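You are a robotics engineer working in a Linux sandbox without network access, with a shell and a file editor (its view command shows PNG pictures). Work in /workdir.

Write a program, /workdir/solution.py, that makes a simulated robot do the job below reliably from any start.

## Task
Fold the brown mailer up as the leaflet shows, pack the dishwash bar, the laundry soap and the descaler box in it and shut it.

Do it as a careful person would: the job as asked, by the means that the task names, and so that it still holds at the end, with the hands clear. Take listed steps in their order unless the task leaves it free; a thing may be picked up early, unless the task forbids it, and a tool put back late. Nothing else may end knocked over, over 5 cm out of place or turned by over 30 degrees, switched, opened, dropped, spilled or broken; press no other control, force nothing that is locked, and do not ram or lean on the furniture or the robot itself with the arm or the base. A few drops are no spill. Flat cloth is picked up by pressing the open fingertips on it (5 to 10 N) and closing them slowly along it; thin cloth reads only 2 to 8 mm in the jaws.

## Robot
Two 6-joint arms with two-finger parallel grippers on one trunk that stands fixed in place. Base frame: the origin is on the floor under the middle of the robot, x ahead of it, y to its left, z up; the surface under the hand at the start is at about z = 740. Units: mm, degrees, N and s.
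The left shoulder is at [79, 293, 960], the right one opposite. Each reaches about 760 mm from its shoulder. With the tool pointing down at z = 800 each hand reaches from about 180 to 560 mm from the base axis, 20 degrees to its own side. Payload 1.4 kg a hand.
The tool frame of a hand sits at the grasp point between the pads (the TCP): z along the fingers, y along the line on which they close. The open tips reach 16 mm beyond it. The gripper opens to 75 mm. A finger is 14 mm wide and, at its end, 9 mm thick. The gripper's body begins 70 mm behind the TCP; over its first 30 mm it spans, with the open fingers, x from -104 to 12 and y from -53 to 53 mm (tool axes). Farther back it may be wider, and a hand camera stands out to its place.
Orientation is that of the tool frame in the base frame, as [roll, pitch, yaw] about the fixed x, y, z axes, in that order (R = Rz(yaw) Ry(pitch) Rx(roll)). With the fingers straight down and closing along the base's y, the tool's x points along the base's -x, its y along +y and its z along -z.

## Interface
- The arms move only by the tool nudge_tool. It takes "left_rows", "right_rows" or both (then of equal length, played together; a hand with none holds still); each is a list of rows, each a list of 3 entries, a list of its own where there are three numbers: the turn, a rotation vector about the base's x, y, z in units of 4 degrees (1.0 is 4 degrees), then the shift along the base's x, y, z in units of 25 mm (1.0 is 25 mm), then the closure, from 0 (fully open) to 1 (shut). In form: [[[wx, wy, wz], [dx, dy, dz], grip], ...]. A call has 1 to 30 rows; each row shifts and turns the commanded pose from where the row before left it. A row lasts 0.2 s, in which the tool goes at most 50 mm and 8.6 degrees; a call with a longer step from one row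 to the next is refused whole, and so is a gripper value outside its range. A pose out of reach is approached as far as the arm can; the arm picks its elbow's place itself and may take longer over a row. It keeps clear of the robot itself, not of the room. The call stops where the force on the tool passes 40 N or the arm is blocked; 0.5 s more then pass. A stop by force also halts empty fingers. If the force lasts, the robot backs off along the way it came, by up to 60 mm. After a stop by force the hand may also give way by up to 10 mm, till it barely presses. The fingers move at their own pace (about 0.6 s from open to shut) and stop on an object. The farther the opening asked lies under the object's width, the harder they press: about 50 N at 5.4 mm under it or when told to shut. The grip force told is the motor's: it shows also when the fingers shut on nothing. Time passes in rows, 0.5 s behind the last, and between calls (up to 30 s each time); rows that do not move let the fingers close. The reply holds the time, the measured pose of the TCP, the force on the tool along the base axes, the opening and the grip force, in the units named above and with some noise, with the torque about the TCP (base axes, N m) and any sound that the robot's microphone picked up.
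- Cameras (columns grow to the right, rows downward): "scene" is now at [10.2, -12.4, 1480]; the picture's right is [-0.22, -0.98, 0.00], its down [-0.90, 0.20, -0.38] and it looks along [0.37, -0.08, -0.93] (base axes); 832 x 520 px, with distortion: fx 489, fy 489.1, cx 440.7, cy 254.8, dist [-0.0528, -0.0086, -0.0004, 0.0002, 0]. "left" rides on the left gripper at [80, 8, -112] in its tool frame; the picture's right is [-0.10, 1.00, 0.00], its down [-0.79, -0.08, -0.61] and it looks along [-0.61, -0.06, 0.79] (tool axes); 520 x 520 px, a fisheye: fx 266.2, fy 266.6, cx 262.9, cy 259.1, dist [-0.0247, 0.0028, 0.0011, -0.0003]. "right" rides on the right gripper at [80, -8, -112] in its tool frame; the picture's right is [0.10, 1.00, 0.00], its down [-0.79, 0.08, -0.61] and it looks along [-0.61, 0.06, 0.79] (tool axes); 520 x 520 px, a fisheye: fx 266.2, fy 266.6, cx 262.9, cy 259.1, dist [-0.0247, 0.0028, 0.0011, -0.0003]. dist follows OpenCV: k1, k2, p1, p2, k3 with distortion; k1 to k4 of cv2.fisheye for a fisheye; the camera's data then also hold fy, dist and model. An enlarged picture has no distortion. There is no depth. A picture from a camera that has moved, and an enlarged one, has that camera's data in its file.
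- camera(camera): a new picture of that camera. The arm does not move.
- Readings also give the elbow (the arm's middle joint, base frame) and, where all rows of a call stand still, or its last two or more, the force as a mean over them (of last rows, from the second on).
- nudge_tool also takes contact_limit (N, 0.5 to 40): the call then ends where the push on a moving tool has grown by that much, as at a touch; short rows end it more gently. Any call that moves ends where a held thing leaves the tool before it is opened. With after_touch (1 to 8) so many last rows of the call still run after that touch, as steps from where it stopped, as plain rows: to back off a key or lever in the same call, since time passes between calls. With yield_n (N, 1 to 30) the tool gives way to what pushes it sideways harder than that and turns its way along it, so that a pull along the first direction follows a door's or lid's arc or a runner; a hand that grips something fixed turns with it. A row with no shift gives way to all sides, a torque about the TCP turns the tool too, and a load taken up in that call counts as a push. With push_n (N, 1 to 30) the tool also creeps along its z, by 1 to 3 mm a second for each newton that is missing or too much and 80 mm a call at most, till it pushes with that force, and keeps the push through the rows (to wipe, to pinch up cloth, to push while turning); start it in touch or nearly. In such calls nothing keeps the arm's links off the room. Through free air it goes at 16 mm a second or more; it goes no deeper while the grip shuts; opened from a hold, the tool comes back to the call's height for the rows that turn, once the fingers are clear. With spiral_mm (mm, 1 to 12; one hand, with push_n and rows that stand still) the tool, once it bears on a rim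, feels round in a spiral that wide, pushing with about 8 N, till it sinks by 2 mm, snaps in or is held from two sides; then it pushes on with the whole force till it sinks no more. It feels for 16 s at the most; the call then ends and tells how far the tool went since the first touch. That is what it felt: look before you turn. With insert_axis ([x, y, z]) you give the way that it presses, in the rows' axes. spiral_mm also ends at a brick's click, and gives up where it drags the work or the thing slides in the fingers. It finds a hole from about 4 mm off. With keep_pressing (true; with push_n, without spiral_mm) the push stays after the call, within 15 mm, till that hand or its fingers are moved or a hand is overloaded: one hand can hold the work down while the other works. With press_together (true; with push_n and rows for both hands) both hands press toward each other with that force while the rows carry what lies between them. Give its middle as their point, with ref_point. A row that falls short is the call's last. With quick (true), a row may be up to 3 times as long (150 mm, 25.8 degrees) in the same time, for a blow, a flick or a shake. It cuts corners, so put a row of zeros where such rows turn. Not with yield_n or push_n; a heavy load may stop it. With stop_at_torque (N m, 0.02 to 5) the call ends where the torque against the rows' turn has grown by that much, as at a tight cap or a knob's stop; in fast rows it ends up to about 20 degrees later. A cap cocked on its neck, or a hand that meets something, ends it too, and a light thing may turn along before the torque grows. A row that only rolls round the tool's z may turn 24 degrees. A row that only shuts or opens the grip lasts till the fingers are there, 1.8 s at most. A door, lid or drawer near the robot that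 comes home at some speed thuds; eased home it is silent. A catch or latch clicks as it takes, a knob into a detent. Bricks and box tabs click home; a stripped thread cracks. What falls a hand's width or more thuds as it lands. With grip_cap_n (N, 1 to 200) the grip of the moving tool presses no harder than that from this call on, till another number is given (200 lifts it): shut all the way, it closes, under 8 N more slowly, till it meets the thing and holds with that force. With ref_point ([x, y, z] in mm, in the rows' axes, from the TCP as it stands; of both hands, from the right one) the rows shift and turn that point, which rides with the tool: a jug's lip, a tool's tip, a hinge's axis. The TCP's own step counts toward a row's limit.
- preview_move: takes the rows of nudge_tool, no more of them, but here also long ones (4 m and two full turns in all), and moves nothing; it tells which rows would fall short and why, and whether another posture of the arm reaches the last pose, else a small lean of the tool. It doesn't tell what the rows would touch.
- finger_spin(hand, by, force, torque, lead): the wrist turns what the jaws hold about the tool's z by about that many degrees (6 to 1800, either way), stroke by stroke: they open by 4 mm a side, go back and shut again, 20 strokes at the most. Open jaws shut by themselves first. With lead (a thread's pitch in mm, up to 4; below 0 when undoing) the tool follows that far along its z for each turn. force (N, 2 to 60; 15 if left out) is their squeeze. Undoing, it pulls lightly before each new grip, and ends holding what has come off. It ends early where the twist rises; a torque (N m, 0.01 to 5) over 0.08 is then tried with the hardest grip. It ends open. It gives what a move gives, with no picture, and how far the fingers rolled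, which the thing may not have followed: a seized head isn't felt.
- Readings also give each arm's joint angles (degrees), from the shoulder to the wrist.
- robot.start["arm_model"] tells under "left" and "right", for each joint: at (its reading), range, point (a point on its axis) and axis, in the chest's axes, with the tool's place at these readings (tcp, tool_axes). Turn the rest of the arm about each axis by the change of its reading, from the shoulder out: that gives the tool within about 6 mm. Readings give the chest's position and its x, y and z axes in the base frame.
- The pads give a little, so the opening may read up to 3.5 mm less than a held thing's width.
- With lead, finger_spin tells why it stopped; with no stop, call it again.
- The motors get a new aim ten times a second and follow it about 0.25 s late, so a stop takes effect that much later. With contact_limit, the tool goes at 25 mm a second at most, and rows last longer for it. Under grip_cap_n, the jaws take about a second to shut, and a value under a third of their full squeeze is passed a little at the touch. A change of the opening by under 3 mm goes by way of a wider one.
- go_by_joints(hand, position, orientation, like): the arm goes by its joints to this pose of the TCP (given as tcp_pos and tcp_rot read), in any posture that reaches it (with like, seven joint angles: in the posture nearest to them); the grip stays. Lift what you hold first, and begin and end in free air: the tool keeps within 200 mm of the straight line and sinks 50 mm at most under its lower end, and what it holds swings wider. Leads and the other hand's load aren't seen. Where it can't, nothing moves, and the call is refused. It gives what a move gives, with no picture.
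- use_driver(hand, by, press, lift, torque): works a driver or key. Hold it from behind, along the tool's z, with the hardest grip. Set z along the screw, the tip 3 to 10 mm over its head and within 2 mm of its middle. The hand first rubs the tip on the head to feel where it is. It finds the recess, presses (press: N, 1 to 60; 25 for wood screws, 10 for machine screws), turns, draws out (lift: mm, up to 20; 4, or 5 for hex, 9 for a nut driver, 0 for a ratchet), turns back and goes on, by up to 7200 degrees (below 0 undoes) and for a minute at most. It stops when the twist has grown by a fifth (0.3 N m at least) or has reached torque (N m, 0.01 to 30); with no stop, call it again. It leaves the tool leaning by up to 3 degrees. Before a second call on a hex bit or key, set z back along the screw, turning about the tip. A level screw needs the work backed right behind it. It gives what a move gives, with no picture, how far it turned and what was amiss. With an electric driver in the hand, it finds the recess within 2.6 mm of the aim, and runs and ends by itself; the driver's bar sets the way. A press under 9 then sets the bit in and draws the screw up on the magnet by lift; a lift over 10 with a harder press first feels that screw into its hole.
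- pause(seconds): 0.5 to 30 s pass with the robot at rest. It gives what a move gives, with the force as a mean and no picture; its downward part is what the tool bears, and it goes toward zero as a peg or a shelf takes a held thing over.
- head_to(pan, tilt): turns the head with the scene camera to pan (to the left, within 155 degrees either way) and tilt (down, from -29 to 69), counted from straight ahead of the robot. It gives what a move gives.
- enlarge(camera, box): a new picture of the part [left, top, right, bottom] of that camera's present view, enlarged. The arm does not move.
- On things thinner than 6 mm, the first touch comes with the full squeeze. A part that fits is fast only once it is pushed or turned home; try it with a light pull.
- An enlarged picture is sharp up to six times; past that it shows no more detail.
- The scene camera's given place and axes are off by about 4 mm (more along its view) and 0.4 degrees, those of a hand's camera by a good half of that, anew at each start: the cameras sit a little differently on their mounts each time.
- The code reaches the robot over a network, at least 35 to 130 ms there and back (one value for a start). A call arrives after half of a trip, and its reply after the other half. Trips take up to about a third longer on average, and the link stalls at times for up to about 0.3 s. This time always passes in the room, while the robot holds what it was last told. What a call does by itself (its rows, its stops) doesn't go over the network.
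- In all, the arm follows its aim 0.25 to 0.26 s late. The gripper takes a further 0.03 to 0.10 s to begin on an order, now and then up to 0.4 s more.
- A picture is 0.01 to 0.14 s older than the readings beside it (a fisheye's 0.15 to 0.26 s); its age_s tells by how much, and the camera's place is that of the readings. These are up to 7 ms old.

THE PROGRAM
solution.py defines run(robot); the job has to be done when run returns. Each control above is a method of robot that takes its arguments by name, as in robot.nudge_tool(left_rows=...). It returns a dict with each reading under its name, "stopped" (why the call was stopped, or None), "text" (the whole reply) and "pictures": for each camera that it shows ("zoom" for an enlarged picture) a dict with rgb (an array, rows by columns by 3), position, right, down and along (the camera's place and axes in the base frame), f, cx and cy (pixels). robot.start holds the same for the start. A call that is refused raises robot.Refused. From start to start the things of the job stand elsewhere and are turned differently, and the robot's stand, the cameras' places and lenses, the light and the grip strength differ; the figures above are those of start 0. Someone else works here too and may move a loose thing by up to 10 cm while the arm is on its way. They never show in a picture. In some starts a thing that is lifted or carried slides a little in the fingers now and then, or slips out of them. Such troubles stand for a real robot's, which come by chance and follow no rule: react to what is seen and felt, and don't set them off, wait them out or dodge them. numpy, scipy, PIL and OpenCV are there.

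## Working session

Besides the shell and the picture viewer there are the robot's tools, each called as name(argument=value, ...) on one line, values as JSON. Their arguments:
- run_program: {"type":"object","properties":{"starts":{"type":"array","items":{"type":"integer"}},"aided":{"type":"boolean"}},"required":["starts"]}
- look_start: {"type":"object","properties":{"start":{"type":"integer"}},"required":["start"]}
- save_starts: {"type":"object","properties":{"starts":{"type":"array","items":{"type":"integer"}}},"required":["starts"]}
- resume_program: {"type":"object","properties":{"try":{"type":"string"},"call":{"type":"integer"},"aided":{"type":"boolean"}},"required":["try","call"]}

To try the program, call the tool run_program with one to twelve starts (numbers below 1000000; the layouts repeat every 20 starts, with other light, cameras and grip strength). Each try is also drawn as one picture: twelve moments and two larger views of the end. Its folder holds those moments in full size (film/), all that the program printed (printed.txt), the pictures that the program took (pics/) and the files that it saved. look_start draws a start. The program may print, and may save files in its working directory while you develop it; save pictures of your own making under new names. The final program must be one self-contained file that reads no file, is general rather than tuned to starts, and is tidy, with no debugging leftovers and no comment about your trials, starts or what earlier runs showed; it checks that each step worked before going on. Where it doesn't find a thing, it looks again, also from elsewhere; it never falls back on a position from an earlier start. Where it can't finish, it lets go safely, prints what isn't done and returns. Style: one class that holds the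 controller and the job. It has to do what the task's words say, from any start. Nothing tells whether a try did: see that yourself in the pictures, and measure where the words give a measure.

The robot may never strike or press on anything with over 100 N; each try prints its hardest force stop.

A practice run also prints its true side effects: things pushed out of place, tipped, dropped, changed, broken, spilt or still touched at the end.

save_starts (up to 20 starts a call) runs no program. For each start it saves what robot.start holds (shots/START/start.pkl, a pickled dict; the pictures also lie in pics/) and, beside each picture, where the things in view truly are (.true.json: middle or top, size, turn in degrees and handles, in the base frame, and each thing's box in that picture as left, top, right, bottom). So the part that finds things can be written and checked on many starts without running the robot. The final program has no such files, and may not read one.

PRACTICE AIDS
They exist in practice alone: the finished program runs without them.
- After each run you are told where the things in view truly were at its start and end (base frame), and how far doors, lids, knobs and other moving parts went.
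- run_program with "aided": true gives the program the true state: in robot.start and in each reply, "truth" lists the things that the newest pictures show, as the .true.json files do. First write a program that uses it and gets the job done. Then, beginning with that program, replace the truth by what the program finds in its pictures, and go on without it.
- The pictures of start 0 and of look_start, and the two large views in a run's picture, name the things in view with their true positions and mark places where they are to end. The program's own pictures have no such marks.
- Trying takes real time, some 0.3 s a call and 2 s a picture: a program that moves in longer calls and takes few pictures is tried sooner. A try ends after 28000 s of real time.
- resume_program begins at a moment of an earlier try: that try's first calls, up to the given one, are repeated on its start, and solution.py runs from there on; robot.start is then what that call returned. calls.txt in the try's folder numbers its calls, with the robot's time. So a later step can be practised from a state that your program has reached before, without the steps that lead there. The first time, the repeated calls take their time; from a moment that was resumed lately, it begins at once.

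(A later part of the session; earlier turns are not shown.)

```bash
cd /workdir && ls && wc -l src/*.py && cat src/a_geom.py
```

```text
build.py
cal.py
cal2.py
coll.py
dev
dry.py
ed.py
kin.py
lg.py
mont.py
notes.py
pics
plan.py
runs
shots
show.sh
solution.py
src
start0
t_find.py
tipcal.py
tmp
tools.py
tv.py
vis.py
  405 src/a_geom.py
  373 src/b_ctrl.py
  525 src/c_job.py
  302 src/d_pack.py
   87 src/dev.py
   55 src/e_main.py
 1747 total
"""Folds a roll-end mailer, packs three products in it and shuts it.

Lengths are in mm and angles in degrees. The mailer's frame has its origin on the table under
the middle of the floor panel, x to the right, y toward the lid and z up.
"""
import re
from collections import namedtuple
from functools import partial

import cv2
import numpy as np
from scipy.ndimage import map_coordinates
from scipy.spatial.transform import Rotation

HANDS = ("left", "right")
SIDE = {"left": -1, "right": 1}
OTHER = {"left": "right", "right": "left"}
TABLE_Z = 740.0
CREASING_PLACE = (315.0, -58.0)               # x and yaw of the blank while its wings and back wall are folded
WORK_PLACE = (362.0, -100.0)                  # x and yaw at which the hands reach the front wall and the sides
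PACKING_PLACE = (355.0, -65.0, -112.0)        # x, y and yaw of the box while it is packed and shut
TIP = np.array([0.0, 0.0, 16.0])             # end of the fingers in the tool frame
TIP_CORNER = np.array([6.5, 0.0, 14.0])      # the corner of it that the hand's camera sees
JOINTS = [0, 1, 3, 4, 5, 6]                  # the entries of a joint reading that move
STIFFNESS = np.array([340, 400, 400, 14, 14, 13.0])   # of the joints, N m / rad
UP = np.array([0.0, 0.0, 1.0])
SLOTS = (56, -64)                            # how far right and left a product is lowered into the box
FINGER_ROOM = 13.0                           # the gap that a finger needs between two products
# Each product's length and width, and the colour channel that rules its pack.
PRODUCTS = {"dishwash bar": (75, 48, 1), "laundry soap": (80, 45, 2), "descaler box": (70, 50, 0)}
RULING = ((1, 1.9, 1.9), (1.2, 1, 1.55), (1.75, 1.15, 1))   # by how much it exceeds red, green and blue

# A point on a hand's way. Without a grip the fingers keep theirs; the force is what the tips exert.
Way = namedtuple("Way", "tips axes grip force", defaults=(None, None))


def turn(axis, degrees):
    """Rotation matrix about an axis."""
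    x, y, z = np.asarray(axis, float) / np.linalg.norm(axis)
    k = np.array([[0, -z, y], [z, 0, -x], [-y, x, 0]])
    a = np.radians(degrees)
    return np.eye(3) + np.sin(a) * k + (1 - np.cos(a)) * k @ k


def turn_vector(matrix):
    """Rotation vector of a matrix, in degrees."""
    return Rotation.from_matrix(matrix).as_rotvec(degrees=True)


def turn_by(vector):
    return Rotation.from_rotvec(vector, degrees=True).as_matrix()


def heading(degrees):
    a = np.radians(degrees)
    return np.array([np.cos(a), np.sin(a), 0.0])


def attitude(spin=0.0, lean=0.0, toward=90.0):
    """Tool axes: fingers down, the camera toward -y turned by spin, the tips leading by lean."""
    return (turn(heading(toward - 90), lean) @ turn(UP, spin + 90) @ np.diag([-1.0, 1, -1]))


def pad_way(point, axes, facing, opening, force=None):
    """The Way that puts the tip of the pad that faces a direction at a point."""
    across = axes[:, 1] * np.sign(axes[:, 1] @ facing)
    return Way(point + across * opening / 2, axes, 1 - opening / 75, force)


def swing(out, up, degrees):
    """The direction of a flap that is folded so far from out toward up, and that of its motion."""
    cos, sin, _ = heading(degrees)
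    return cos * out + sin * up, cos * up - sin * out


def blank_panels():
    """The die cut: name -> (parent, point on the crease, outward direction, outline)."""
    corner = [(70 + 22 * np.cos(a), 292.5 + 22 * np.sin(a)) for a in np.linspace(0, np.pi / 2, 5)]
    panels = {
        "floor": (None, None, None, [(-108.2, -66.5), (108.2, -66.5), (108.2, 66.5), (-108.2, 66.5)]),
        "front": ("floor", (0, -66.5), (0, -1),
                  [(-105, -66.5), (-105, -128.8), (-11, -128.8), (-7.8, -121), (0, -117.8),
                   (7.8, -121), (11, -128.8), (105, -128.8), (105, -66.5)]),
        "back": ("floor", (0, 66.5), (0, 1), [(-105, 66.5), (105, 66.5), (105, 129.5), (-105, 129.5)]),
        "lid": ("back", (0, 129.5), (0, 1), [(-97, 129.5), (97, 129.5), (97, 258.5), (-97, 258.5)]),
        "tuck": ("lid", (0, 258.5), (0, 1),
                 [(92, 258.5)] + corner + [(-x, y) for x, y in corner[::-1]] + [(-92, 258.5)]),
    }
    ear = [(105, 69.5), (163, 69.5), (167, 73), (167, 110.5), (142, 123.5), (105, 127)]
    wing = [(97, 250), (150, 232), (150, 185), (141, 169), (132, 156), (123, 145), (115, 138),
            (107, 133.5), (97, 131)]
    inner = [(177.8, 63.5), (238.5, 60.5), (238.5, 48), (241.5, 47), (241.5, 22), (238.5, 21)]
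    for hand, s in SIDE.items():
        for name, parent, crease, outline in (
                ("back ear", "back", 105, ear),
                ("front ear", "front", 105, [(x, -y) for x, y in ear]),
                ("wing", "lid", 97, wing),
                ("outer", "floor", 108.2, [(108.2, -67.5), (171.3, -67.5), (171.3, 67.5), (108.2, 67.5)]),
                ("top", f"{hand} outer", 171.3, [(171.3, -63.5), (177.8, -63.5), (177.8, 63.5), (171.3, 63.5)]),
                ("inner", f"{hand} top", 177.8, inner + [(x, -y) for x, y in inner[::-1]])):
            panels[f"{hand} {name}"] = (parent, (s * crease, 0), (s, 0), [(s * x, y) for x, y in outline])
    return panels


def rim_of(outline, step=5.0):
    """An outline as a fine polygon, with sample points on it and their anticlockwise tangents."""
    a = np.c_[np.array(outline, float), np.zeros(len(outline))]
    b = np.roll(a, -1, 0)
    sense = np.sign(np.cross(a, b)[:, 2].sum())
    polygon, points, tangents = [], [], []
    for p, q in zip(a, b):
        length = np.linalg.norm(q - p)
        n = max(1, round(length / step))
        polygon += [p + (q - p) * k / n for k in range(n)]
        if length > 7:
            points += [p + (q - p) * (k + 0.5) / n for k in range(n)]
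            tangents += [sense * (q - p) / length] * n
    return np.array(polygon), np.array(points).reshape(-1, 3), np.array(tangents).reshape(-1, 3)


PANELS = blank_panels()
RIMS = {name: rim_of(panel[3]) for name, panel in PANELS.items()}
DIE = np.full((700, 700), -1.0)              # the number of the panel at each mm of the flat die cut
for number, (rim, _, _) in enumerate(RIMS.values()):
    cv2.fillPoly(DIE, [np.round(rim[:, :2] + 350).astype(np.int32)], number)


def panel_at(points):
    u, v = np.clip(np.nan_to_num(points[:, :2]) + 350.5, 0, 699).astype(int).T
    return DIE[v, u]


def panel_frames(angles):
    """For each panel, the turn and shift from the flat die cut into the mailer's frame."""
    frames = {"floor": (np.eye(3), 1.5 * UP)}
    for name, (parent, crease, out, _) in list(PANELS.items())[1:]:
        fold = turn([out[1], -out[0], 0], angles.get(name, 0.0))
        crease = np.array([*crease, 0.0])
        axes, origin = frames[parent]
        frames[name] = (axes @ fold, origin + axes @ (crease - fold @ crease))
    return frames


def hinge(name, at, angles):
    """A point on a panel's crease, that far along it, the panel's direction when flat, and its inside."""
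    parent, crease, out, _ = PANELS[name]
    axes, origin = panel_frames(angles)[parent]
    return axes @ (np.array([*crease, 0.0]) + at * np.abs([out[1], out[0], 0])) + origin, axes @ [*out, 0], axes[:, 2]


def hangs_on(name, ancestor):
    return name is not None and (name == ancestor or hangs_on(PANELS[name][0], ancestor))


def project(view, points):
    """Pixels of points that are given in the base frame."""
    x, y, z = np.moveaxis((np.asarray(points) - view["position"]) @ view["axes"], -1, 0)
    k = view.get("dist")
    if view.get("model") == "fisheye":
        r = np.hypot(x, y) + 1e-9
        a = np.arctan2(r, z)
        scale = a * (1 + k[0] * a**2 + k[1] * a**4 + k[2] * a**6 + k[3] * a**8) / r
        x, y = x * scale, y * scale
    else:
        x, y = x / z, y / z
        if k is not None:
            r2 = np.minimum(x * x + y * y, 2.0)
            scale = 1 + k[0] * r2 + k[1] * r2**2 + k[4] * r2**3
            x, y = (x * scale + 2 * k[2] * x * y + k[3] * (r2 + 2 * x * x),
                    y * scale + k[2] * (r2 + 2 * y * y) + 2 * k[3] * x * y)
    return np.stack([view["cx"] + view["f"] * x, view["cy"] + view.get("fy", view["f"]) * y], -1)


def rays(view, pixels):
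    """Unit directions in the base frame through these pixels."""
    pixels = np.asarray(pixels, float).reshape(-1, 1, 2)
    matrix = np.array([[view["f"], 0, view["cx"]], [0, view.get("fy", view["f"]), view["cy"]], [0, 0, 1]])
    undistort = cv2.fisheye.undistortPoints if view.get("model") == "fisheye" else cv2.undistortPoints
    xy = undistort(pixels, matrix, np.array(view.get("dist", np.zeros(5)), float))[:, 0]
    d = np.c_[xy, np.ones(len(xy))] @ view["axes"].T
    return d / np.linalg.norm(d, axis=1)[:, None]


def sample(image, pixels):
    return map_coordinates(image, [pixels[..., 1], pixels[..., 0]], order=1, mode="nearest")


def as_view(picture):
    """A picture with its camera's axes as a matrix and the maps in which edges are looked for."""
    view = {k: v for k, v in picture.items() if v is not None}
    view["position"] = np.array(picture["position"], float)
    view["axes"] = Rotation.from_matrix(
        np.array([picture["right"], picture["down"], picture["along"]], float).T).as_matrix()
    smooth = cv2.GaussianBlur(np.asarray(picture["rgb"], np.float32), (0, 0), 0.7) + 4
    view["light"] = smooth.mean(2)
    view["brown"] = np.log(smooth[..., 0] / smooth[..., 2])
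    view["red"] = np.log(smooth[..., 0] / smooth[..., 1])
    view["busy"] = cv2.GaussianBlur(np.hypot(*np.gradient(np.log(view["light"]))), (0, 0), 1.2)
    view["black"] = 1.0 * ((view["light"] < 0.3 * np.percentile(view["light"], 80)) & (view["brown"] < 0.5))
    return view


def card_behind(frames, eye, points):
    """How far behind each point, seen from the eye, the nearest card lies; all in the mailer's frame."""
    nearest = np.full(len(points), np.inf)
    for number, (axes, origin) in enumerate(frames.values()):
        start, ray = (eye - origin) @ axes, (points - eye) @ axes
        share = -start[2] / np.where(np.abs(ray[:, 2]) > 1e-6, ray[:, 2], 1e-6)
        hit = (share > 0) & (panel_at(start + share[:, None] * ray) == number)
        nearest[hit] = np.minimum(nearest, share)[hit]
    return (nearest - 1) * np.linalg.norm(points - eye, axis=1)


def enclosed(name, angles):
    """Whether a panel has gone out of sight, inside a rolled wall or the shut box."""
    if name.endswith("ear"):
        return angles.get(f"{name.split()[0]} inner", 0) > 80
    return name.endswith(("wing", "tuck")) and angles.get("lid", 0) > 82


def visible_edges(view, pose, angles):
    """Points on the edges of the mailer that this view would show.

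    Gives their places in the base frame, their outward normals in the picture, their panels, and
    which of them lie on the mailer's outline rather than before more card.
    """
    frames, eye = panel_frames(angles), (view["position"] - pose[1]) @ pose[0]
    parts = []
    for name, (axes, origin) in frames.items():
        if enclosed(name, angles):
            continue
        parent, crease, out, _ = PANELS[name]
        _, rim, along = RIMS[name]
        folded = (np.abs((rim[:, :2] - crease) @ out) < 0.1) & (abs(angles.get(name, 0)) > 40) if parent else False
        parts.append((rim @ axes.T + origin, along @ axes.T, np.tile(axes[:, 2], (len(rim), 1)),
                      [name] * len(rim), np.broadcast_to(folded, len(rim))))
    points, tangents, normals, names, folded = map(np.concatenate, zip(*parts))
    distance = np.linalg.norm(points - eye, axis=1)[:, None]
    out = np.cross(tangents, points - eye) / distance
    slant = np.linalg.norm(out, axis=1)[:, None] + 1e-9
    out *= np.sign((out * np.cross(tangents, normals)).sum(1))[:, None] / slant
    outer = points + 1.5 * normals * np.sign((out * normals).sum(1))[:, None]
    behind = np.min([card_behind(frames, eye, outer + out * pixels * distance / view["f"]) for pixels in (3, 6)], 0)
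    free = np.isinf(behind)
    shown = (free | (behind > 14) | folded) & (card_behind(frames, eye, points) > -5) & (slant[:, 0] > 0.3)
    points = np.where(free[:, None], outer, points) @ pose[0].T + pose[1]
    pixels = project(view, points)
    along = project(view, points + tangents @ pose[0].T) - pixels
    across = np.c_[along[:, 1], -along[:, 0]] / (np.linalg.norm(along, axis=1)[:, None] + 1e-9)
    across *= np.sign(((project(view, points + out @ pose[0].T) - pixels) * across).sum(1))[:, None]
    shown &= ((pixels > 8) & (pixels < np.array(view["light"].shape[::-1]) - 9)).all(1)
    return points[shown], across[shown], names[shown], free[shown]


def inner_edges(view, pixels, normals, reach):
    """How far along each normal an edge with card on both sides lies, and whether one does within reach."""
    steps = np.arange(-reach - 5, reach + 5.1, 0.5)
    line = pixels[:, None] + normals[:, None] * steps[None, :, None]
    along = np.c_[normals[:, 1], -normals[:, 0]][:, None]
    busy = sum(sample(view["busy"], line + shift * along) for shift in (-2.5, 0, 2.5)) / 3
    card = sample(view["brown"], line) > 0.7 * np.median(sample(view["brown"], pixels))
    at = np.arange(10, len(steps) - 10)
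    ridge = busy[:, at] - np.maximum(busy[:, at - 8], busy[:, at + 8])
    ridge = np.where(card[:, at - 10] & card[:, at + 10] & (busy[:, at] >= np.maximum(busy[:, at - 1], busy[:, at + 1])), ridge, 0)
    best = (np.minimum(ridge, 0.05) * (1 - 0.3 * np.abs(steps[at]) / reach)).argmax(1)
    return steps[at[best]], ridge[np.arange(len(line)), best] > 0.014


def card_edges(view, pixels, normals, reach):
    """How far along each normal the card ends, and whether it does so within reach."""
    steps = np.arange(-reach - 4, reach + 4.1, 0.5)
    line = pixels[:, None] + normals[:, None] * steps[None, :, None]
    brown, red, light, black = (sample(view[key], line) for key in ("brown", "red", "light", "black"))
    total = np.c_[np.zeros(len(line)), np.cumsum(brown, 1)]
    at = np.arange(8, len(steps) - 8)
    drop = (total[:, at] - total[:, at - 6] - total[:, at + 7] + total[:, at + 1]) / 6
    plain = (light[:, at + 6] > 0.4 * light[:, at - 6]) & (black[:, at - 6] + black[:, at + 6] < 0.5)
    drop = np.where(plain & (brown[:, at + 6] > -0.15) & (red[:, at - 6] < 0.8 * brown[:, at - 6]), drop, 0)
    best = (np.minimum(drop, 0.5) * (1 - 0.3 * np.abs(steps[at]) / reach)).argmax(1)
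    row, column = np.arange(len(line))[:, None], at[best][:, None]
    inside = brown[row, column - np.arange(5, 8)].mean(1, keepdims=True)
    outside = brown[row, column + np.arange(5, 8)].mean(1, keepdims=True)
    share = np.clip((brown[row, column + np.arange(-4, 5)] - outside) / np.maximum(inside - outside, 0.05), 0, 1)
    return steps[at[best]] + (share.sum(1) - 4.5) / 2, drop[row[:, 0], best] > 0.13


def fit_outline(view, pose, angles, pivot, spread, loose, reaches):
    """Fits the mailer's outline to a view.

    The unknowns are a shift and a turn about the pivot, with the prior covariance spread, and
    the creases in loose (name -> standard deviation).
    """
    prior = np.diag(np.r_[np.zeros(6), [1 / s**2 for s in loose.values()]])
    prior[:6, :6] = np.linalg.inv(spread)
    x = np.zeros(len(prior))
    fit = {"found": 0, "share": 0.0}
    for reach in reaches:
        rotation = turn_by(x[3:6])
        now = (rotation @ pose[0], rotation @ (pose[1] - pivot) + pivot + x[:3])
        bent = {**angles, **{name: angles.get(name, 0) + a for name, a in zip(loose, x[6:])}}
        points, normals, names, free = visible_edges(view, now, bent)
        pixels = project(view, points)
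        lit = sample(view["black"], pixels + 4 * normals) + sample(view["black"], pixels - 4 * normals) < 0.5
        if lit.sum() < 12:
            return {"found": 0, "share": 0.0}
        offset, seen = np.where(free, card_edges(view, pixels, normals, reach), inner_edges(view, pixels, normals, reach))
        tolerance = np.where(free, 1, 1.7)
        slope = np.stack([((project(view, points + 0.1 * e) - pixels) * normals).sum(1) * 10 for e in np.eye(3)], 1)
        columns = [slope, np.radians(np.cross(points - pivot - x[:3], slope))]
        frames = panel_frames(bent)
        for name in loose:
            _, crease, out, _ = PANELS[name]
            axes, origin = now[0] @ frames[name][0], now[0] @ frames[name][1] + now[1]
            sweep = np.cross(axes @ [out[1], -out[0], 0], points - origin - axes @ [*crease, 0])
            moved = np.isin(names, [n for n in PANELS if hangs_on(n, name)])
            columns.append(np.radians((sweep * slope).sum(1) * moved)[:, None])
        jacobian, step = np.hstack(columns), np.zeros(len(x))
        for k in range(1, 7):
            miss = jacobian @ step - offset
            weight = 0.25 * seen / tolerance**2 / (1 + (miss / np.maximum(0.8 * tolerance, reach * 0.62**k))**2)**2
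            information = jacobian.T @ (jacobian * weight[:, None]) + prior
            step -= np.linalg.solve(information, jacobian.T @ (weight * miss) + prior @ (x + step))
        x += step
        good = (seen > 0) & (np.abs(jacobian @ step - offset) < 1.5 * tolerance)
        fit = {"pose": now, "angles": bent, "change": x[:6], "spread": np.linalg.inv(information)[:6, :6],
               "found": int(good.sum()), "share": np.average(good, weights=lit * np.where(free, 1, 0.25)),
               "names": names, "good": good, "lit": lit, "pixels": pixels + normals * offset[:, None]}
    return fit


def search_outline(view, pose, angles, span, twist):
    """The place on the table, within span and twist of a pose, that suits a view best."""
    points, normals, _, free = visible_edges(view, pose, angles)
    points, normals = points[free], normals[free]
    rim = (points - pose[1]) @ pose[0]
    ahead = rays(view, project(view, points) + 8 * normals) - rays(view, project(view, points))
    ahead = ahead / np.linalg.norm(ahead, axis=1)[:, None] @ pose[0]
    keep = slice(None, None, max(1, len(rim) // 120))
    rim, ahead = rim[keep], ahead[keep]
    usable = (view["light"] > 0.3 * np.percentile(view["light"], 80)) & (view["brown"] > 0) & (view["red"] < 0.6)
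    brown = cv2.GaussianBlur(np.clip(view["brown"], 0, 1.2), (0, 0), 1.5)
    size = np.array(brown.shape[::-1])

    def at(image, places):
        u, v = np.moveaxis(np.clip(np.round(project(view, places)).astype(int), 0, size - 1), -1, 0)
        return image[v, u]

    best = pose
    for step, margin in ((16, 14), (5, 6)):
        grid = np.arange(-span, span + 1, step)
        shifts = np.array([(x, y, 0) for x in grid for y in grid])[:, None] + best[1]
        trials = []
        for angle in np.arange(-twist, twist + 0.1, step / 4):
            axes = turn(UP, angle) @ best[0]
            inside, outside = (shifts + (rim + s * margin * ahead) @ axes.T for s in (-1, 1))
            drop = np.clip(at(brown, inside) - at(brown, outside), -0.25, 0.25)
            score = (drop * (at(usable, inside) & at(usable, outside))).mean(1)
            trials.append((score.max(), axes, shifts[score.argmax(), 0]))
        best = max(trials, key=lambda trial: trial[0])[1:]
        span, twist = 15, 5
    return best


def fingertip_pixel(view, place, direction):
    """The pixel of the dark fingertip that is expected at a place, or None."""
    centre = project(view, place)
    along = project(view, place + direction) - centre
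    along /= np.linalg.norm(along)
    across = np.array([-along[1], along[0]])
    scale = view["f"] / np.linalg.norm(place - view["position"])
    steps = np.arange(-10, 10, 0.1) * scale
    patch = sample(np.asarray(view["rgb"], np.float32).max(2),
                   centre + steps[:, None, None] * along + steps[None, :, None] * across)
    dark, bright = np.percentile(patch[:15], 8), np.median(patch[-40:])
    count, labels = cv2.connectedComponents((patch < (dark + bright) / 2).astype(np.uint8))
    if count < 2 or bright < 1.8 * dark or not labels[0].any():
        return None
    finger = labels == np.bincount(labels[0][labels[0] > 0]).argmax()
    end = np.flatnonzero(finger.sum(1) >= 6).max()
    columns = np.nonzero(finger[max(end - 10, 0):end + 1])[1]
    if end > len(steps) - 10 or np.ptp(columns) > 45:
        return None
    return centre + steps[end] * along + steps[columns].mean() * across


def find_product(view, name, centre, span, height=TABLE_Z + 12):
    """A product's middle and the heading of its long side, looked for within span of a place."""
    length, width, channel = PRODUCTS[name]
    steps = np.arange(-span, span + 1.0)
    x, y = np.meshgrid(centre[0] + steps, centre[1] + steps)
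    pixels = project(view, np.stack([x, y, np.full_like(x, height)], -1)).astype(np.float32)
    top = cv2.remap(np.asarray(view["rgb"]), pixels[..., 0], pixels[..., 1], cv2.INTER_LINEAR)
    top = cv2.GaussianBlur(top.astype(np.float32), (0, 0), 1.0) + 4
    mask = (top[..., [channel]] >= top * RULING[channel]).all(2).astype(np.uint8)
    mask = cv2.morphologyEx(mask, cv2.MORPH_OPEN, np.ones((3, 3)))
    mask = cv2.morphologyEx(mask, cv2.MORPH_CLOSE, cv2.getStructuringElement(cv2.MORPH_ELLIPSE, (27, 27)))
    best, least = None, 22.0
    for contour in cv2.findContours(mask, cv2.RETR_EXTERNAL, cv2.CHAIN_APPROX_SIMPLE)[0]:
        (u, v), (a, b), angle = cv2.minAreaRect(contour)
        miss = np.hypot(max(a, b) - length - 2, min(a, b) - width - 2)
        if miss < least and cv2.contourArea(cv2.convexHull(contour)) > 0.8 * a * b:
            best, least = (np.array([centre[0] + u - span, centre[1] + v - span, height]), angle + 90 * (a < b)), miss
    return best
```

```bash
cd /workdir && cat src/b_ctrl.py
```

```text
class MailerPacker:
    """Controller and job.

    One Kalman filter holds the joint offsets of both arms, the scene camera's error and the
    mailer's place. Each hand works in the mailer's frame as its own camera saw that last.
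    """

    SLOT = {"left": slice(0, 6), "right": slice(6, 12), "scene": slice(12, 18), "mailer": slice(18, 21)}

    def __init__(self, robot):
        self.robot = robot
        self.reading = robot.start
        self.chest = np.array(robot.start["chest position"], float)
        self.state = np.zeros(21)
        self.covariance = np.diag(np.array([2.0] * 12 + [4, 4, 6, 0.4, 0.4, 0.4] + [50, 50, 20])**2)
        self.angles, self.settled = {}, set()
        self.products, self.carried = {}, None
        self.clicks = 0
        self.aim = {hand: self.read_pose(hand) for hand in HANDS}
        self.grip = {hand: 0.0 for hand in HANDS}
        self.frame, self.mount = {}, {}
        self.tip_shift = {hand: np.zeros(3) for hand in HANDS}
        for hand in HANDS:
            view, (axes, place) = as_view(robot.start["pictures"][hand]), self.aim[hand]
            self.mount[hand] = (axes.T @ view["axes"], axes.T @ (view["position"] - place))

    # Kinematics. A pose is (axes, place); "read" poses are the motors', the others are true.

    def read_pose(self, hand):
        return (Rotation.from_euler("xyz", self.reading[f"{hand}_tcp_rot"], degrees=True).as_matrix(),
                np.array(self.reading[f"{hand}_tcp_pos"], float))

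    def forward(self, hand, joints):
        """The tool's pose at these joint angles, and the Jacobian of its tips (per degree)."""
        model = self.robot.start["arm_model"][hand]
        axes, shift, points, directions = np.eye(3), self.chest, [], []
        for index, angle in zip(JOINTS, joints):
            point, axis = np.array(model["point"][index]), model["axis"][index]
            points.append(axes @ point + shift)
            directions.append(axes @ axis)
            rotation = turn(axis, angle - model["at"][index])
            axes, shift = axes @ rotation, shift + axes @ (point - rotation @ point)
        pose = (axes @ np.array(model["tool_axes"]).T, axes @ model["tcp"] + shift)
        lever = pose[1] + pose[0] @ TIP - np.array(points)
        return pose, np.vstack([np.radians(np.cross(directions, lever)).T, np.array(directions).T])

    def inverse(self, hand, pose, margin=0.0, offsets=0.0):
        """Joint angles for a pose, kept that far inside their ranges, and how far they miss it."""
        low, high = np.array(self.robot.start["arm_model"][hand]["range"], float)[JOINTS].T + offsets
        joints = np.array(self.reading[f"{hand}_joint angles"], float)[JOINTS]
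        joints[2] = max(joints[2], 45)
        weight = np.array([1, 1, 1, 3.5, 3.5, 3.5])
        for _ in range(40):
            (axes, place), jacobian = self.forward(hand, joints)
            miss = weight * np.r_[pose[1] + pose[0] @ TIP - place - axes @ TIP, turn_vector(pose[0] @ axes.T)]
            if np.linalg.norm(miss) < 0.03:
                break
            jacobian = jacobian * weight[:, None]
            step = np.linalg.solve(jacobian.T @ jacobian + 0.01 * np.eye(6), jacobian.T @ miss)
            joints = joints + step * min(1, 30 / np.abs(step).max())
            joints[5] = (joints[5] + 180) % 360 - 180
            joints[:5] = np.clip(joints, low + margin, high - margin)[:5]
        return joints, np.linalg.norm(miss) + max(0, abs(joints[5]) - high[5] + margin)

    def offset_pose(self, hand, pose, sense, force=None):
        """A read pose made true (sense 1), or the aim for a true pose and a force on the tips (-1)."""
        joints, _ = self.inverse(hand, pose)
        (axes, place), jacobian = self.forward(hand, joints)
        joints = joints + sense * self.state[self.SLOT[hand]]
        if force is not None:
            joints += np.degrees(np.degrees(jacobian[:3].T @ force) / 1000 / STIFFNESS)
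        (new_axes, new_place), _ = self.forward(hand, joints)
        return Rotation.from_matrix(new_axes @ axes.T @ pose[0]).as_matrix(), pose[1] + new_place - place

    def mailer_pose(self):
        x, y, yaw = self.state[self.SLOT["mailer"]]
        return turn(UP, yaw), np.array([x, y, TABLE_Z])

    def to_base(self, hand, tips, axes):
        """The tool's pose in the base frame for its tips' place and axes in the mailer's frame."""
        frame_axes, origin = self.frame.get(hand) or self.mailer_pose()
        return frame_axes @ axes, frame_axes @ (np.asarray(tips, float) - axes @ TIP) + origin

    def where(self, hand, pose=None):
        """The place of the fingertips and the tool's axes in the mailer's frame."""
        frame_axes, origin = self.frame.get(hand) or self.mailer_pose()
        axes, place = self.offset_pose(hand, pose or self.read_pose(hand), 1)
        return frame_axes.T @ (place + axes @ TIP - origin), frame_axes.T @ axes

    def aimed(self, hand):
        """Where the fingertips would be in the mailer's frame if nothing held them back."""
        return self.where(hand, self.aim[hand])[0]

    def lag(self, hand):
        return self.where(hand)[0] - self.aimed(hand)

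    def reaches(self, hand, tips, axes):
        joints, miss = self.inverse(hand, self.to_base(hand, tips, axes), margin=6, offsets=self.state[self.SLOT[hand]])
        return miss < 0.5 and joints[2] - self.state[self.SLOT[hand]][2] > 36

    def from_shoulder(self, hand, tips):
        frame_axes, origin = self.frame.get(hand) or self.mailer_pose()
        return tips - frame_axes.T @ (self.robot.start["arm_model"][hand]["point"][0] + self.chest - origin)

    def lean_for(self, hand, ways, along=None):
        """The least lean, away from the shoulder or along a line, with which a hand reaches all these Ways."""
        outward = self.from_shoulder(hand, np.mean([way[0] for way in ways], 0))
        if along is not None:
            outward = along * np.sign(along @ outward)
        for degrees in range(0, 55, 5):
            lean = turn(np.cross(outward, UP), degrees)
            if all(self.reaches(hand, way[0], lean @ way[1]) for way in ways):
                return lean
        raise RuntimeError(f"the {hand} hand does not reach its work")

    def leaning(self, hand, places, axes, along=None):
        return self.lean_for(hand, [(place, axes) for place in places], along) @ axes

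    # Motion

    def send(self, poses, step=45.0, restarts=4, moving=None, **options):
        """Plays read poses (hand -> list of (axes, place, grip)) as rows; False if that is stopped.

        The way is taken up again where the robot halts only because card has slid out of the jaws,
        or because of a jolt on the hand that holds the mailer down.
        """
        rows, stages, moving = {hand: [] for hand in poses}, [], moving or list(poses)
        for index, stage in enumerate(zip(*poses.values())):
            legs = {}
            for hand, (axes, place, grip) in zip(poses, stage):
                legs[hand] = (turn_vector(axes @ self.aim[hand][0].T), place - self.aim[hand][1], self.grip[hand], grip)
                self.aim[hand], self.grip[hand] = (axes, place), grip
            n = max(max(np.linalg.norm(w) / min(8.0, step / 3), np.linalg.norm(d) / step) for w, d, _, _ in legs.values())
            n = max(1, int(np.ceil(n)))
            stages += [index] * n
            for hand, (w, d, old, new) in legs.items():
                rows[hand] += [[(w / 4 / n).tolist(), (d / 25 / n).tolist(), float(old + (new - old) * (k + 1) / n)]
                               for k in range(n)]
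        for first in range(0, len(stages), 30):
            self.reading = self.robot.nudge_tool(
                **{f"{hand}_rows": rows[hand][first:first + 30] for hand in rows}, **options)
            self.clicks += self.reading["text"].count("click")
            if self.reading["stopped"]:
                resting = {hand: [(*self.aim[hand], self.grip[hand])] for hand in HANDS if hand not in poses}
                self.aim = {hand: self.read_pose(hand) for hand in HANDS}
                halt = re.search(r"row (\d+) \((\w+) hand\)", self.reading["stopped"])
                if not (halt and restarts and (halt[2] not in moving or "left the tool" in self.reading["stopped"])):
                    return False
                row = first + int(halt[1]) - 1
                self.grip.update({hand: rows[hand][row][2] for hand in rows})
                ahead = {hand: [(*self.aim[hand], self.grip[hand])] + poses[hand][stages[row]:] for hand in poses}
                stay = {hand: pose * (stages[-1] - stages[row] + 2) for hand, pose in resting.items()}
                return self.send({**ahead, **stay}, min(step, 20), restarts - 1, moving, **options)
            short = [hand for hand in rows if f"{hand} hand out of reach" in self.reading["text"]]
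            if short:
                self.aim.update({hand: self.read_pose(hand) for hand in short})
                return False
        return True

    def move(self, paths, step=45.0, **options):
        """Moves hands together along paths of Way points in the mailer's frame."""
        poses = {}
        for hand, path in paths.items():
            poses[hand], grip = [], self.grip[hand]
            for way in (Way(*point) for point in path):
                grip = grip if way.grip is None else way.grip
                push = None if way.force is None else self.mailer_pose()[0] @ way.force
                poses[hand].append((*self.offset_pose(hand, self.to_base(hand, way.tips, way.axes), -1, push), grip))
        return self.send(poses, step, **options)

    def go(self, hand, *path, **options):
        """Moves one hand, and gives the job up if it does not get through."""
        if not self.move({hand: path}, **options):
            raise RuntimeError(f"the {hand} hand was stopped on its way")

    def go_both(self, paths, **options):
        if not self.move(paths, **options):
            raise RuntimeError("the hands were stopped on their way")

    def follow(self, hand, ways, together=1, step=25, near=9.0, counted=(1, 1, 0)):
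        """Moves along Ways, so many at a time, and makes up for what the soft joints fall short."""
        extra = np.zeros(3)
        for first in range(0, len(ways), together):
            part = ways[first:first + together]
            for _ in range(3):
                self.go(hand, *(way._replace(tips=way.tips + extra) for way in part), step=step)
                miss = (part[-1].tips - self.where(hand)[0]) * counted; self.note('follow %s' % miss.round(), hand)
                extra, part = np.clip(extra + 0.6 * miss, -18, 18), part[-1:]
                if np.linalg.norm(miss) < near:
                    break
            if np.linalg.norm(miss) > max(near, 7):
                raise RuntimeError(f"the {hand} hand is held back")

    def press(self, hand, force, seconds=1.0, direction=-UP):
        """Has the robot push with this force for a while, and works out how far its aim has crept."""
        axis = self.mailer_pose()[0] @ direction / np.linalg.norm(direction)
        rows = [[[0, 0, 0], [0, 0, 0], self.grip[hand]]] * round(5 * seconds)
        self.reading = self.robot.nudge_tool(**{f"{hand}_rows": rows}, push_n=force, insert_axis=axis.tolist())
        if self.reading["stopped"]:
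            self.aim = {hand: self.read_pose(hand) for hand in HANDS}
            raise RuntimeError(f"the {hand} hand was stopped while it pressed")
        joints = self.inverse(hand, self.read_pose(hand))[0]
        along = np.linalg.solve(self.forward(hand, joints)[1], np.r_[axis, 0, 0, 0])
        stiffness = along * STIFFNESS * np.radians(1)**2 * 1000
        creep = (force - stiffness @ (self.inverse(hand, self.aim[hand])[0] - joints)) / (stiffness @ along)
        self.aim[hand] = (self.aim[hand][0], self.aim[hand][1] + creep * axis); self.note('press %.1f'%creep, hand)

    def touch_down(self, hand, place, axes, depth=15.0):
        """Lowers the tips onto the surface expected at a place; gives the height at which they rest."""
        pose = self.to_base(hand, place, axes)
        give = (self.offset_pose(hand, pose, 0, UP)[1] - pose[1])[2]
        step = float(np.clip(14 * give, 1.5, 4.0))
        free = self.reading[f"{hand}_contact_force"][2]
        for aim in np.arange(min(2.5, 5 - 2 * step), -depth, -step):
            self.go(hand, (np.asarray(place) + aim * UP, axes), step=12)
            height = self.where(hand)[0][2]
            if height > place[2] + aim + 2.2 or self.reading[f"{hand}_contact_force"][2] > free + 6:
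                return height
        return place[2]

    def rise(self, hand, height):
        """Takes a hand straight up into free air, where it is known to stand at its aim."""
        tips, axes = self.where(hand)
        if tips[2] < height - 5:
            tips[2] = height
            self.go(hand, (tips, self.leaning(hand, [tips], axes)))
        if np.linalg.norm(self.lag(hand)) > 3:
            self.aim[hand] = self.read_pose(hand)

    def travel(self, hand, tips, axes, grip=None, height=110):
        """Takes a hand to a place over the work, turning it the way that its joints can."""
        self.rise(hand, height)
        here, end = self.where(hand)[0], np.array([*tips[:2], max(tips[2], height)])
        high = self.leaning(hand, [end], axes) if tips[2] < height else axes
        first, last = (self.inverse(hand, pose)[0] for pose in (self.read_pose(hand), self.to_base(hand, end, high)))
        frame_axes = (self.frame.get(hand) or self.mailer_pose())[0]
        turned = [(here + f * (end - here), frame_axes.T @ self.forward(hand, first + f * (last - first))[0][0], grip)
                  for f in (0.33, 0.67) if np.abs(last - first).max() > 50]
        self.go(hand, *turned, (end, high, grip), *([(tips, axes)] if tips[2] < height else []))

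    # Sight

    def view_of(self, camera, picture=None):
        """A picture with its camera's true pose, a pivot, and how the filter's state moves it."""
        view = as_view(picture or self.robot.camera(camera=camera)["pictures"][camera])
        if camera == "scene":
            error = self.state[self.SLOT["scene"]]
            view["position"] = view["position"] + error[:3]
            view["axes"] = turn_by(error[3:]) @ view["axes"]
            view["pivot"], view["jacobian"] = view["position"], np.eye(6)
            return view
        mount_axes, mount_place = self.mount[camera]
        axes = view["axes"] @ mount_axes.T
        view["read"] = (axes, view["position"] - axes @ mount_place)
        axes, place = self.offset_pose(camera, view["read"], 1)
        view["tool"] = (axes, place)
        view["axes"], view["position"] = axes @ mount_axes, place + axes @ (mount_place - self.tip_shift[camera])
        view["pivot"] = place + axes @ TIP
        view["jacobian"] = self.forward(camera, self.inverse(camera, view["read"])[0])[1]
        return view

    def enlarged(self, camera, view, points, border):
        """An enlarged view that takes in these points of the base frame."""
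        pixels = project(view, points)
        size = np.array(view["light"].shape[::-1])
        middle = (pixels.min(0) + pixels.max(0)) / 2
        half = size * min(0.5, ((np.ptp(pixels, axis=0) / 2 + border) / size).max())
        middle = np.clip(middle, half, size - half)
        box = [int(v) for v in (*(middle - half), *(middle + half))]
        return self.robot.enlarge(camera=camera, box=box)["pictures"]["zoom"]

    def absorb(self, camera, view, slack, loose=None, others=()):
        """Fits the mailer to a view and updates the filter.

        Slack is how far it may have slid, loose how far creases may have turned, and others
        lists further sets of crease angles that are taken if they fit clearly better.
        """
        pose = self.mailer_pose()
        covariance = self.covariance.copy()
        covariance[self.SLOT["mailer"], self.SLOT["mailer"]] += np.diag([slack, slack, slack / 3])**2
        effect = np.zeros((6, 21))
        effect[:, self.SLOT[camera]] = -view["jacobian"]
        effect[:, self.SLOT["mailer"]] = np.array(
            [[1, 0, 0, 0, 0, 0], [0, 1, 0, 0, 0, 0], [*np.radians(np.cross(UP, view["pivot"] - pose[1])), *UP]]).T
        own = [0.3] * 3 + [0.05] * 3 if camera == "scene" else [1.8] * 3 + [0.35] * 3
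        spread = effect @ covariance @ effect.T + np.diag(own)**2
        loose = {**{name: 2.5 for name, angle in self.angles.items() if angle}, **(loose or {})}
        loose = {name: deviation for name, deviation in loose.items() if name not in self.settled}
        fits = []
        for other in ({}, *others):
            for reaches in ((12, 8, 5, 3, 3, 3), (36, 26, 18, 12, 8, 5, 3, 3)):
                fit = fit_outline(view, pose, {**self.angles, **other}, view["pivot"], spread, loose, reaches)
                fits.append((fit["found"] * fit["share"] * (0.96 if other else 1), fit))
                if fit["share"] > 0.85:
                    break
        best = max(fits, key=lambda scored: scored[0])[1]
        if best["found"] < 35 or best["share"] < 0.55:
            return None
        gain = covariance @ effect.T @ np.linalg.inv(spread)
        self.state = self.state + gain @ best["change"]
        self.covariance = covariance + gain @ (best["spread"] - spread) @ gain.T
        self.angles = best["angles"]
        self.frame = {}
        if camera != "scene":
            axes, place = self.offset_pose(camera, view["read"], 1)
            rotation = axes @ view["tool"][0].T
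            self.frame[camera] = (rotation @ best["pose"][0], rotation @ (best["pose"][1] - view["tool"][1]) + place)
        return best

    def survey(self, span=130, twist=40):
        """Searches the scene camera's picture for the mailer."""
        view = self.view_of("scene")
        axes, origin = search_outline(view, self.mailer_pose(), self.angles, span, twist)
        before = self.state.copy()
        self.state[self.SLOT["mailer"]] = [*origin[:2], np.degrees(np.arctan2(axes[1, 0], axes[0, 0]))]
        fit = self.absorb("scene", view, 15)
        if fit is None:
            self.state = before
        return view if fit else None

    def inspect(self, *others):
        """Measures all creases with both hands out of the way; others are states that may have come about."""
        self.park(*HANDS)
        loose = {name: 7.0 for angles in (self.angles, *others) for name, angle in angles.items() if angle}
        view = self.view_of("scene")
        for slack, enough in ((15, 0.7), (5, 0.55)):
            axes, origin = self.mailer_pose()
            rim = np.vstack([RIMS[name][0] @ a.T + o for angles in ({}, self.angles)
                             for name, (a, o) in panel_frames(angles).items()])
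            close = self.view_of("scene", self.enlarged("scene", view, rim @ axes.T + origin, 18))
            fit = self.absorb("scene", close, slack, loose, others)
            if fit and fit["share"] > enough:
                return
            self.survey()
        raise RuntimeError("the mailer is not seen as it should be")

    def look(self, hand, slack=4.0, loose=None, others=()):
        """Finds the mailer with a hand's camera, if need be with the scene camera's help."""
        place = self.mailer_pose()[1]
        fit = self.absorb(hand, self.view_of(hand), slack, loose, others)
        if fit is None:
            self.survey()
            fit = self.absorb(hand, self.view_of(hand), 10, loose, others)
        if fit is None:
            raise RuntimeError("the mailer is not seen as it should be")
        if np.linalg.norm(self.mailer_pose()[1] - place) > 15 + 2.5 * slack:
            raise RuntimeError("the mailer has moved")

    def inspect_lid(self):
        """Measures the raised lid from the side, since the scene camera looks along its swing."""
        self.park("left")
        self.travel("right", np.array([185, 0, 115.0]), attitude(90, 15, 180), 0.0, 180)
        others = [{"lid": lid, "tuck": tuck} for lid, tuck in ((94, 86), (77, 98), (55, 75), (35, 70), (15, 68), (-5, 68), (-5, 0))]
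        self.look("right", 30, {"lid": 8, "tuck": 8}, others)
        self.park("right")

    def find_fingertips(self, hand, view):
        """Measures where the open fingertips are in the hand's camera; False if they don't show."""
        axes, place = view["tool"]
        corners = [place + axes @ (TIP_CORNER + [0, y, 0]) for y in (-38, 38)]
        close = as_view(self.enlarged(hand, view, corners, 26))
        axes, place = view["read"]
        pixels = [fingertip_pixel(close, place + axes @ (TIP_CORNER + [0, y, 0]), axes[:, 2]) for y in (-38, 38)]
        if any(pixel is None for pixel in pixels):
            return False
        a, b = rays(close, pixels) @ axes
        middle = (a + b) / np.linalg.norm(a + b)
        shift = self.mount[hand][1] + middle * 38 / np.tan(np.arccos(a @ b) / 2) - TIP_CORNER
        if np.linalg.norm(shift) > 12:
            return False
        self.tip_shift[hand] = shift
        return True
```

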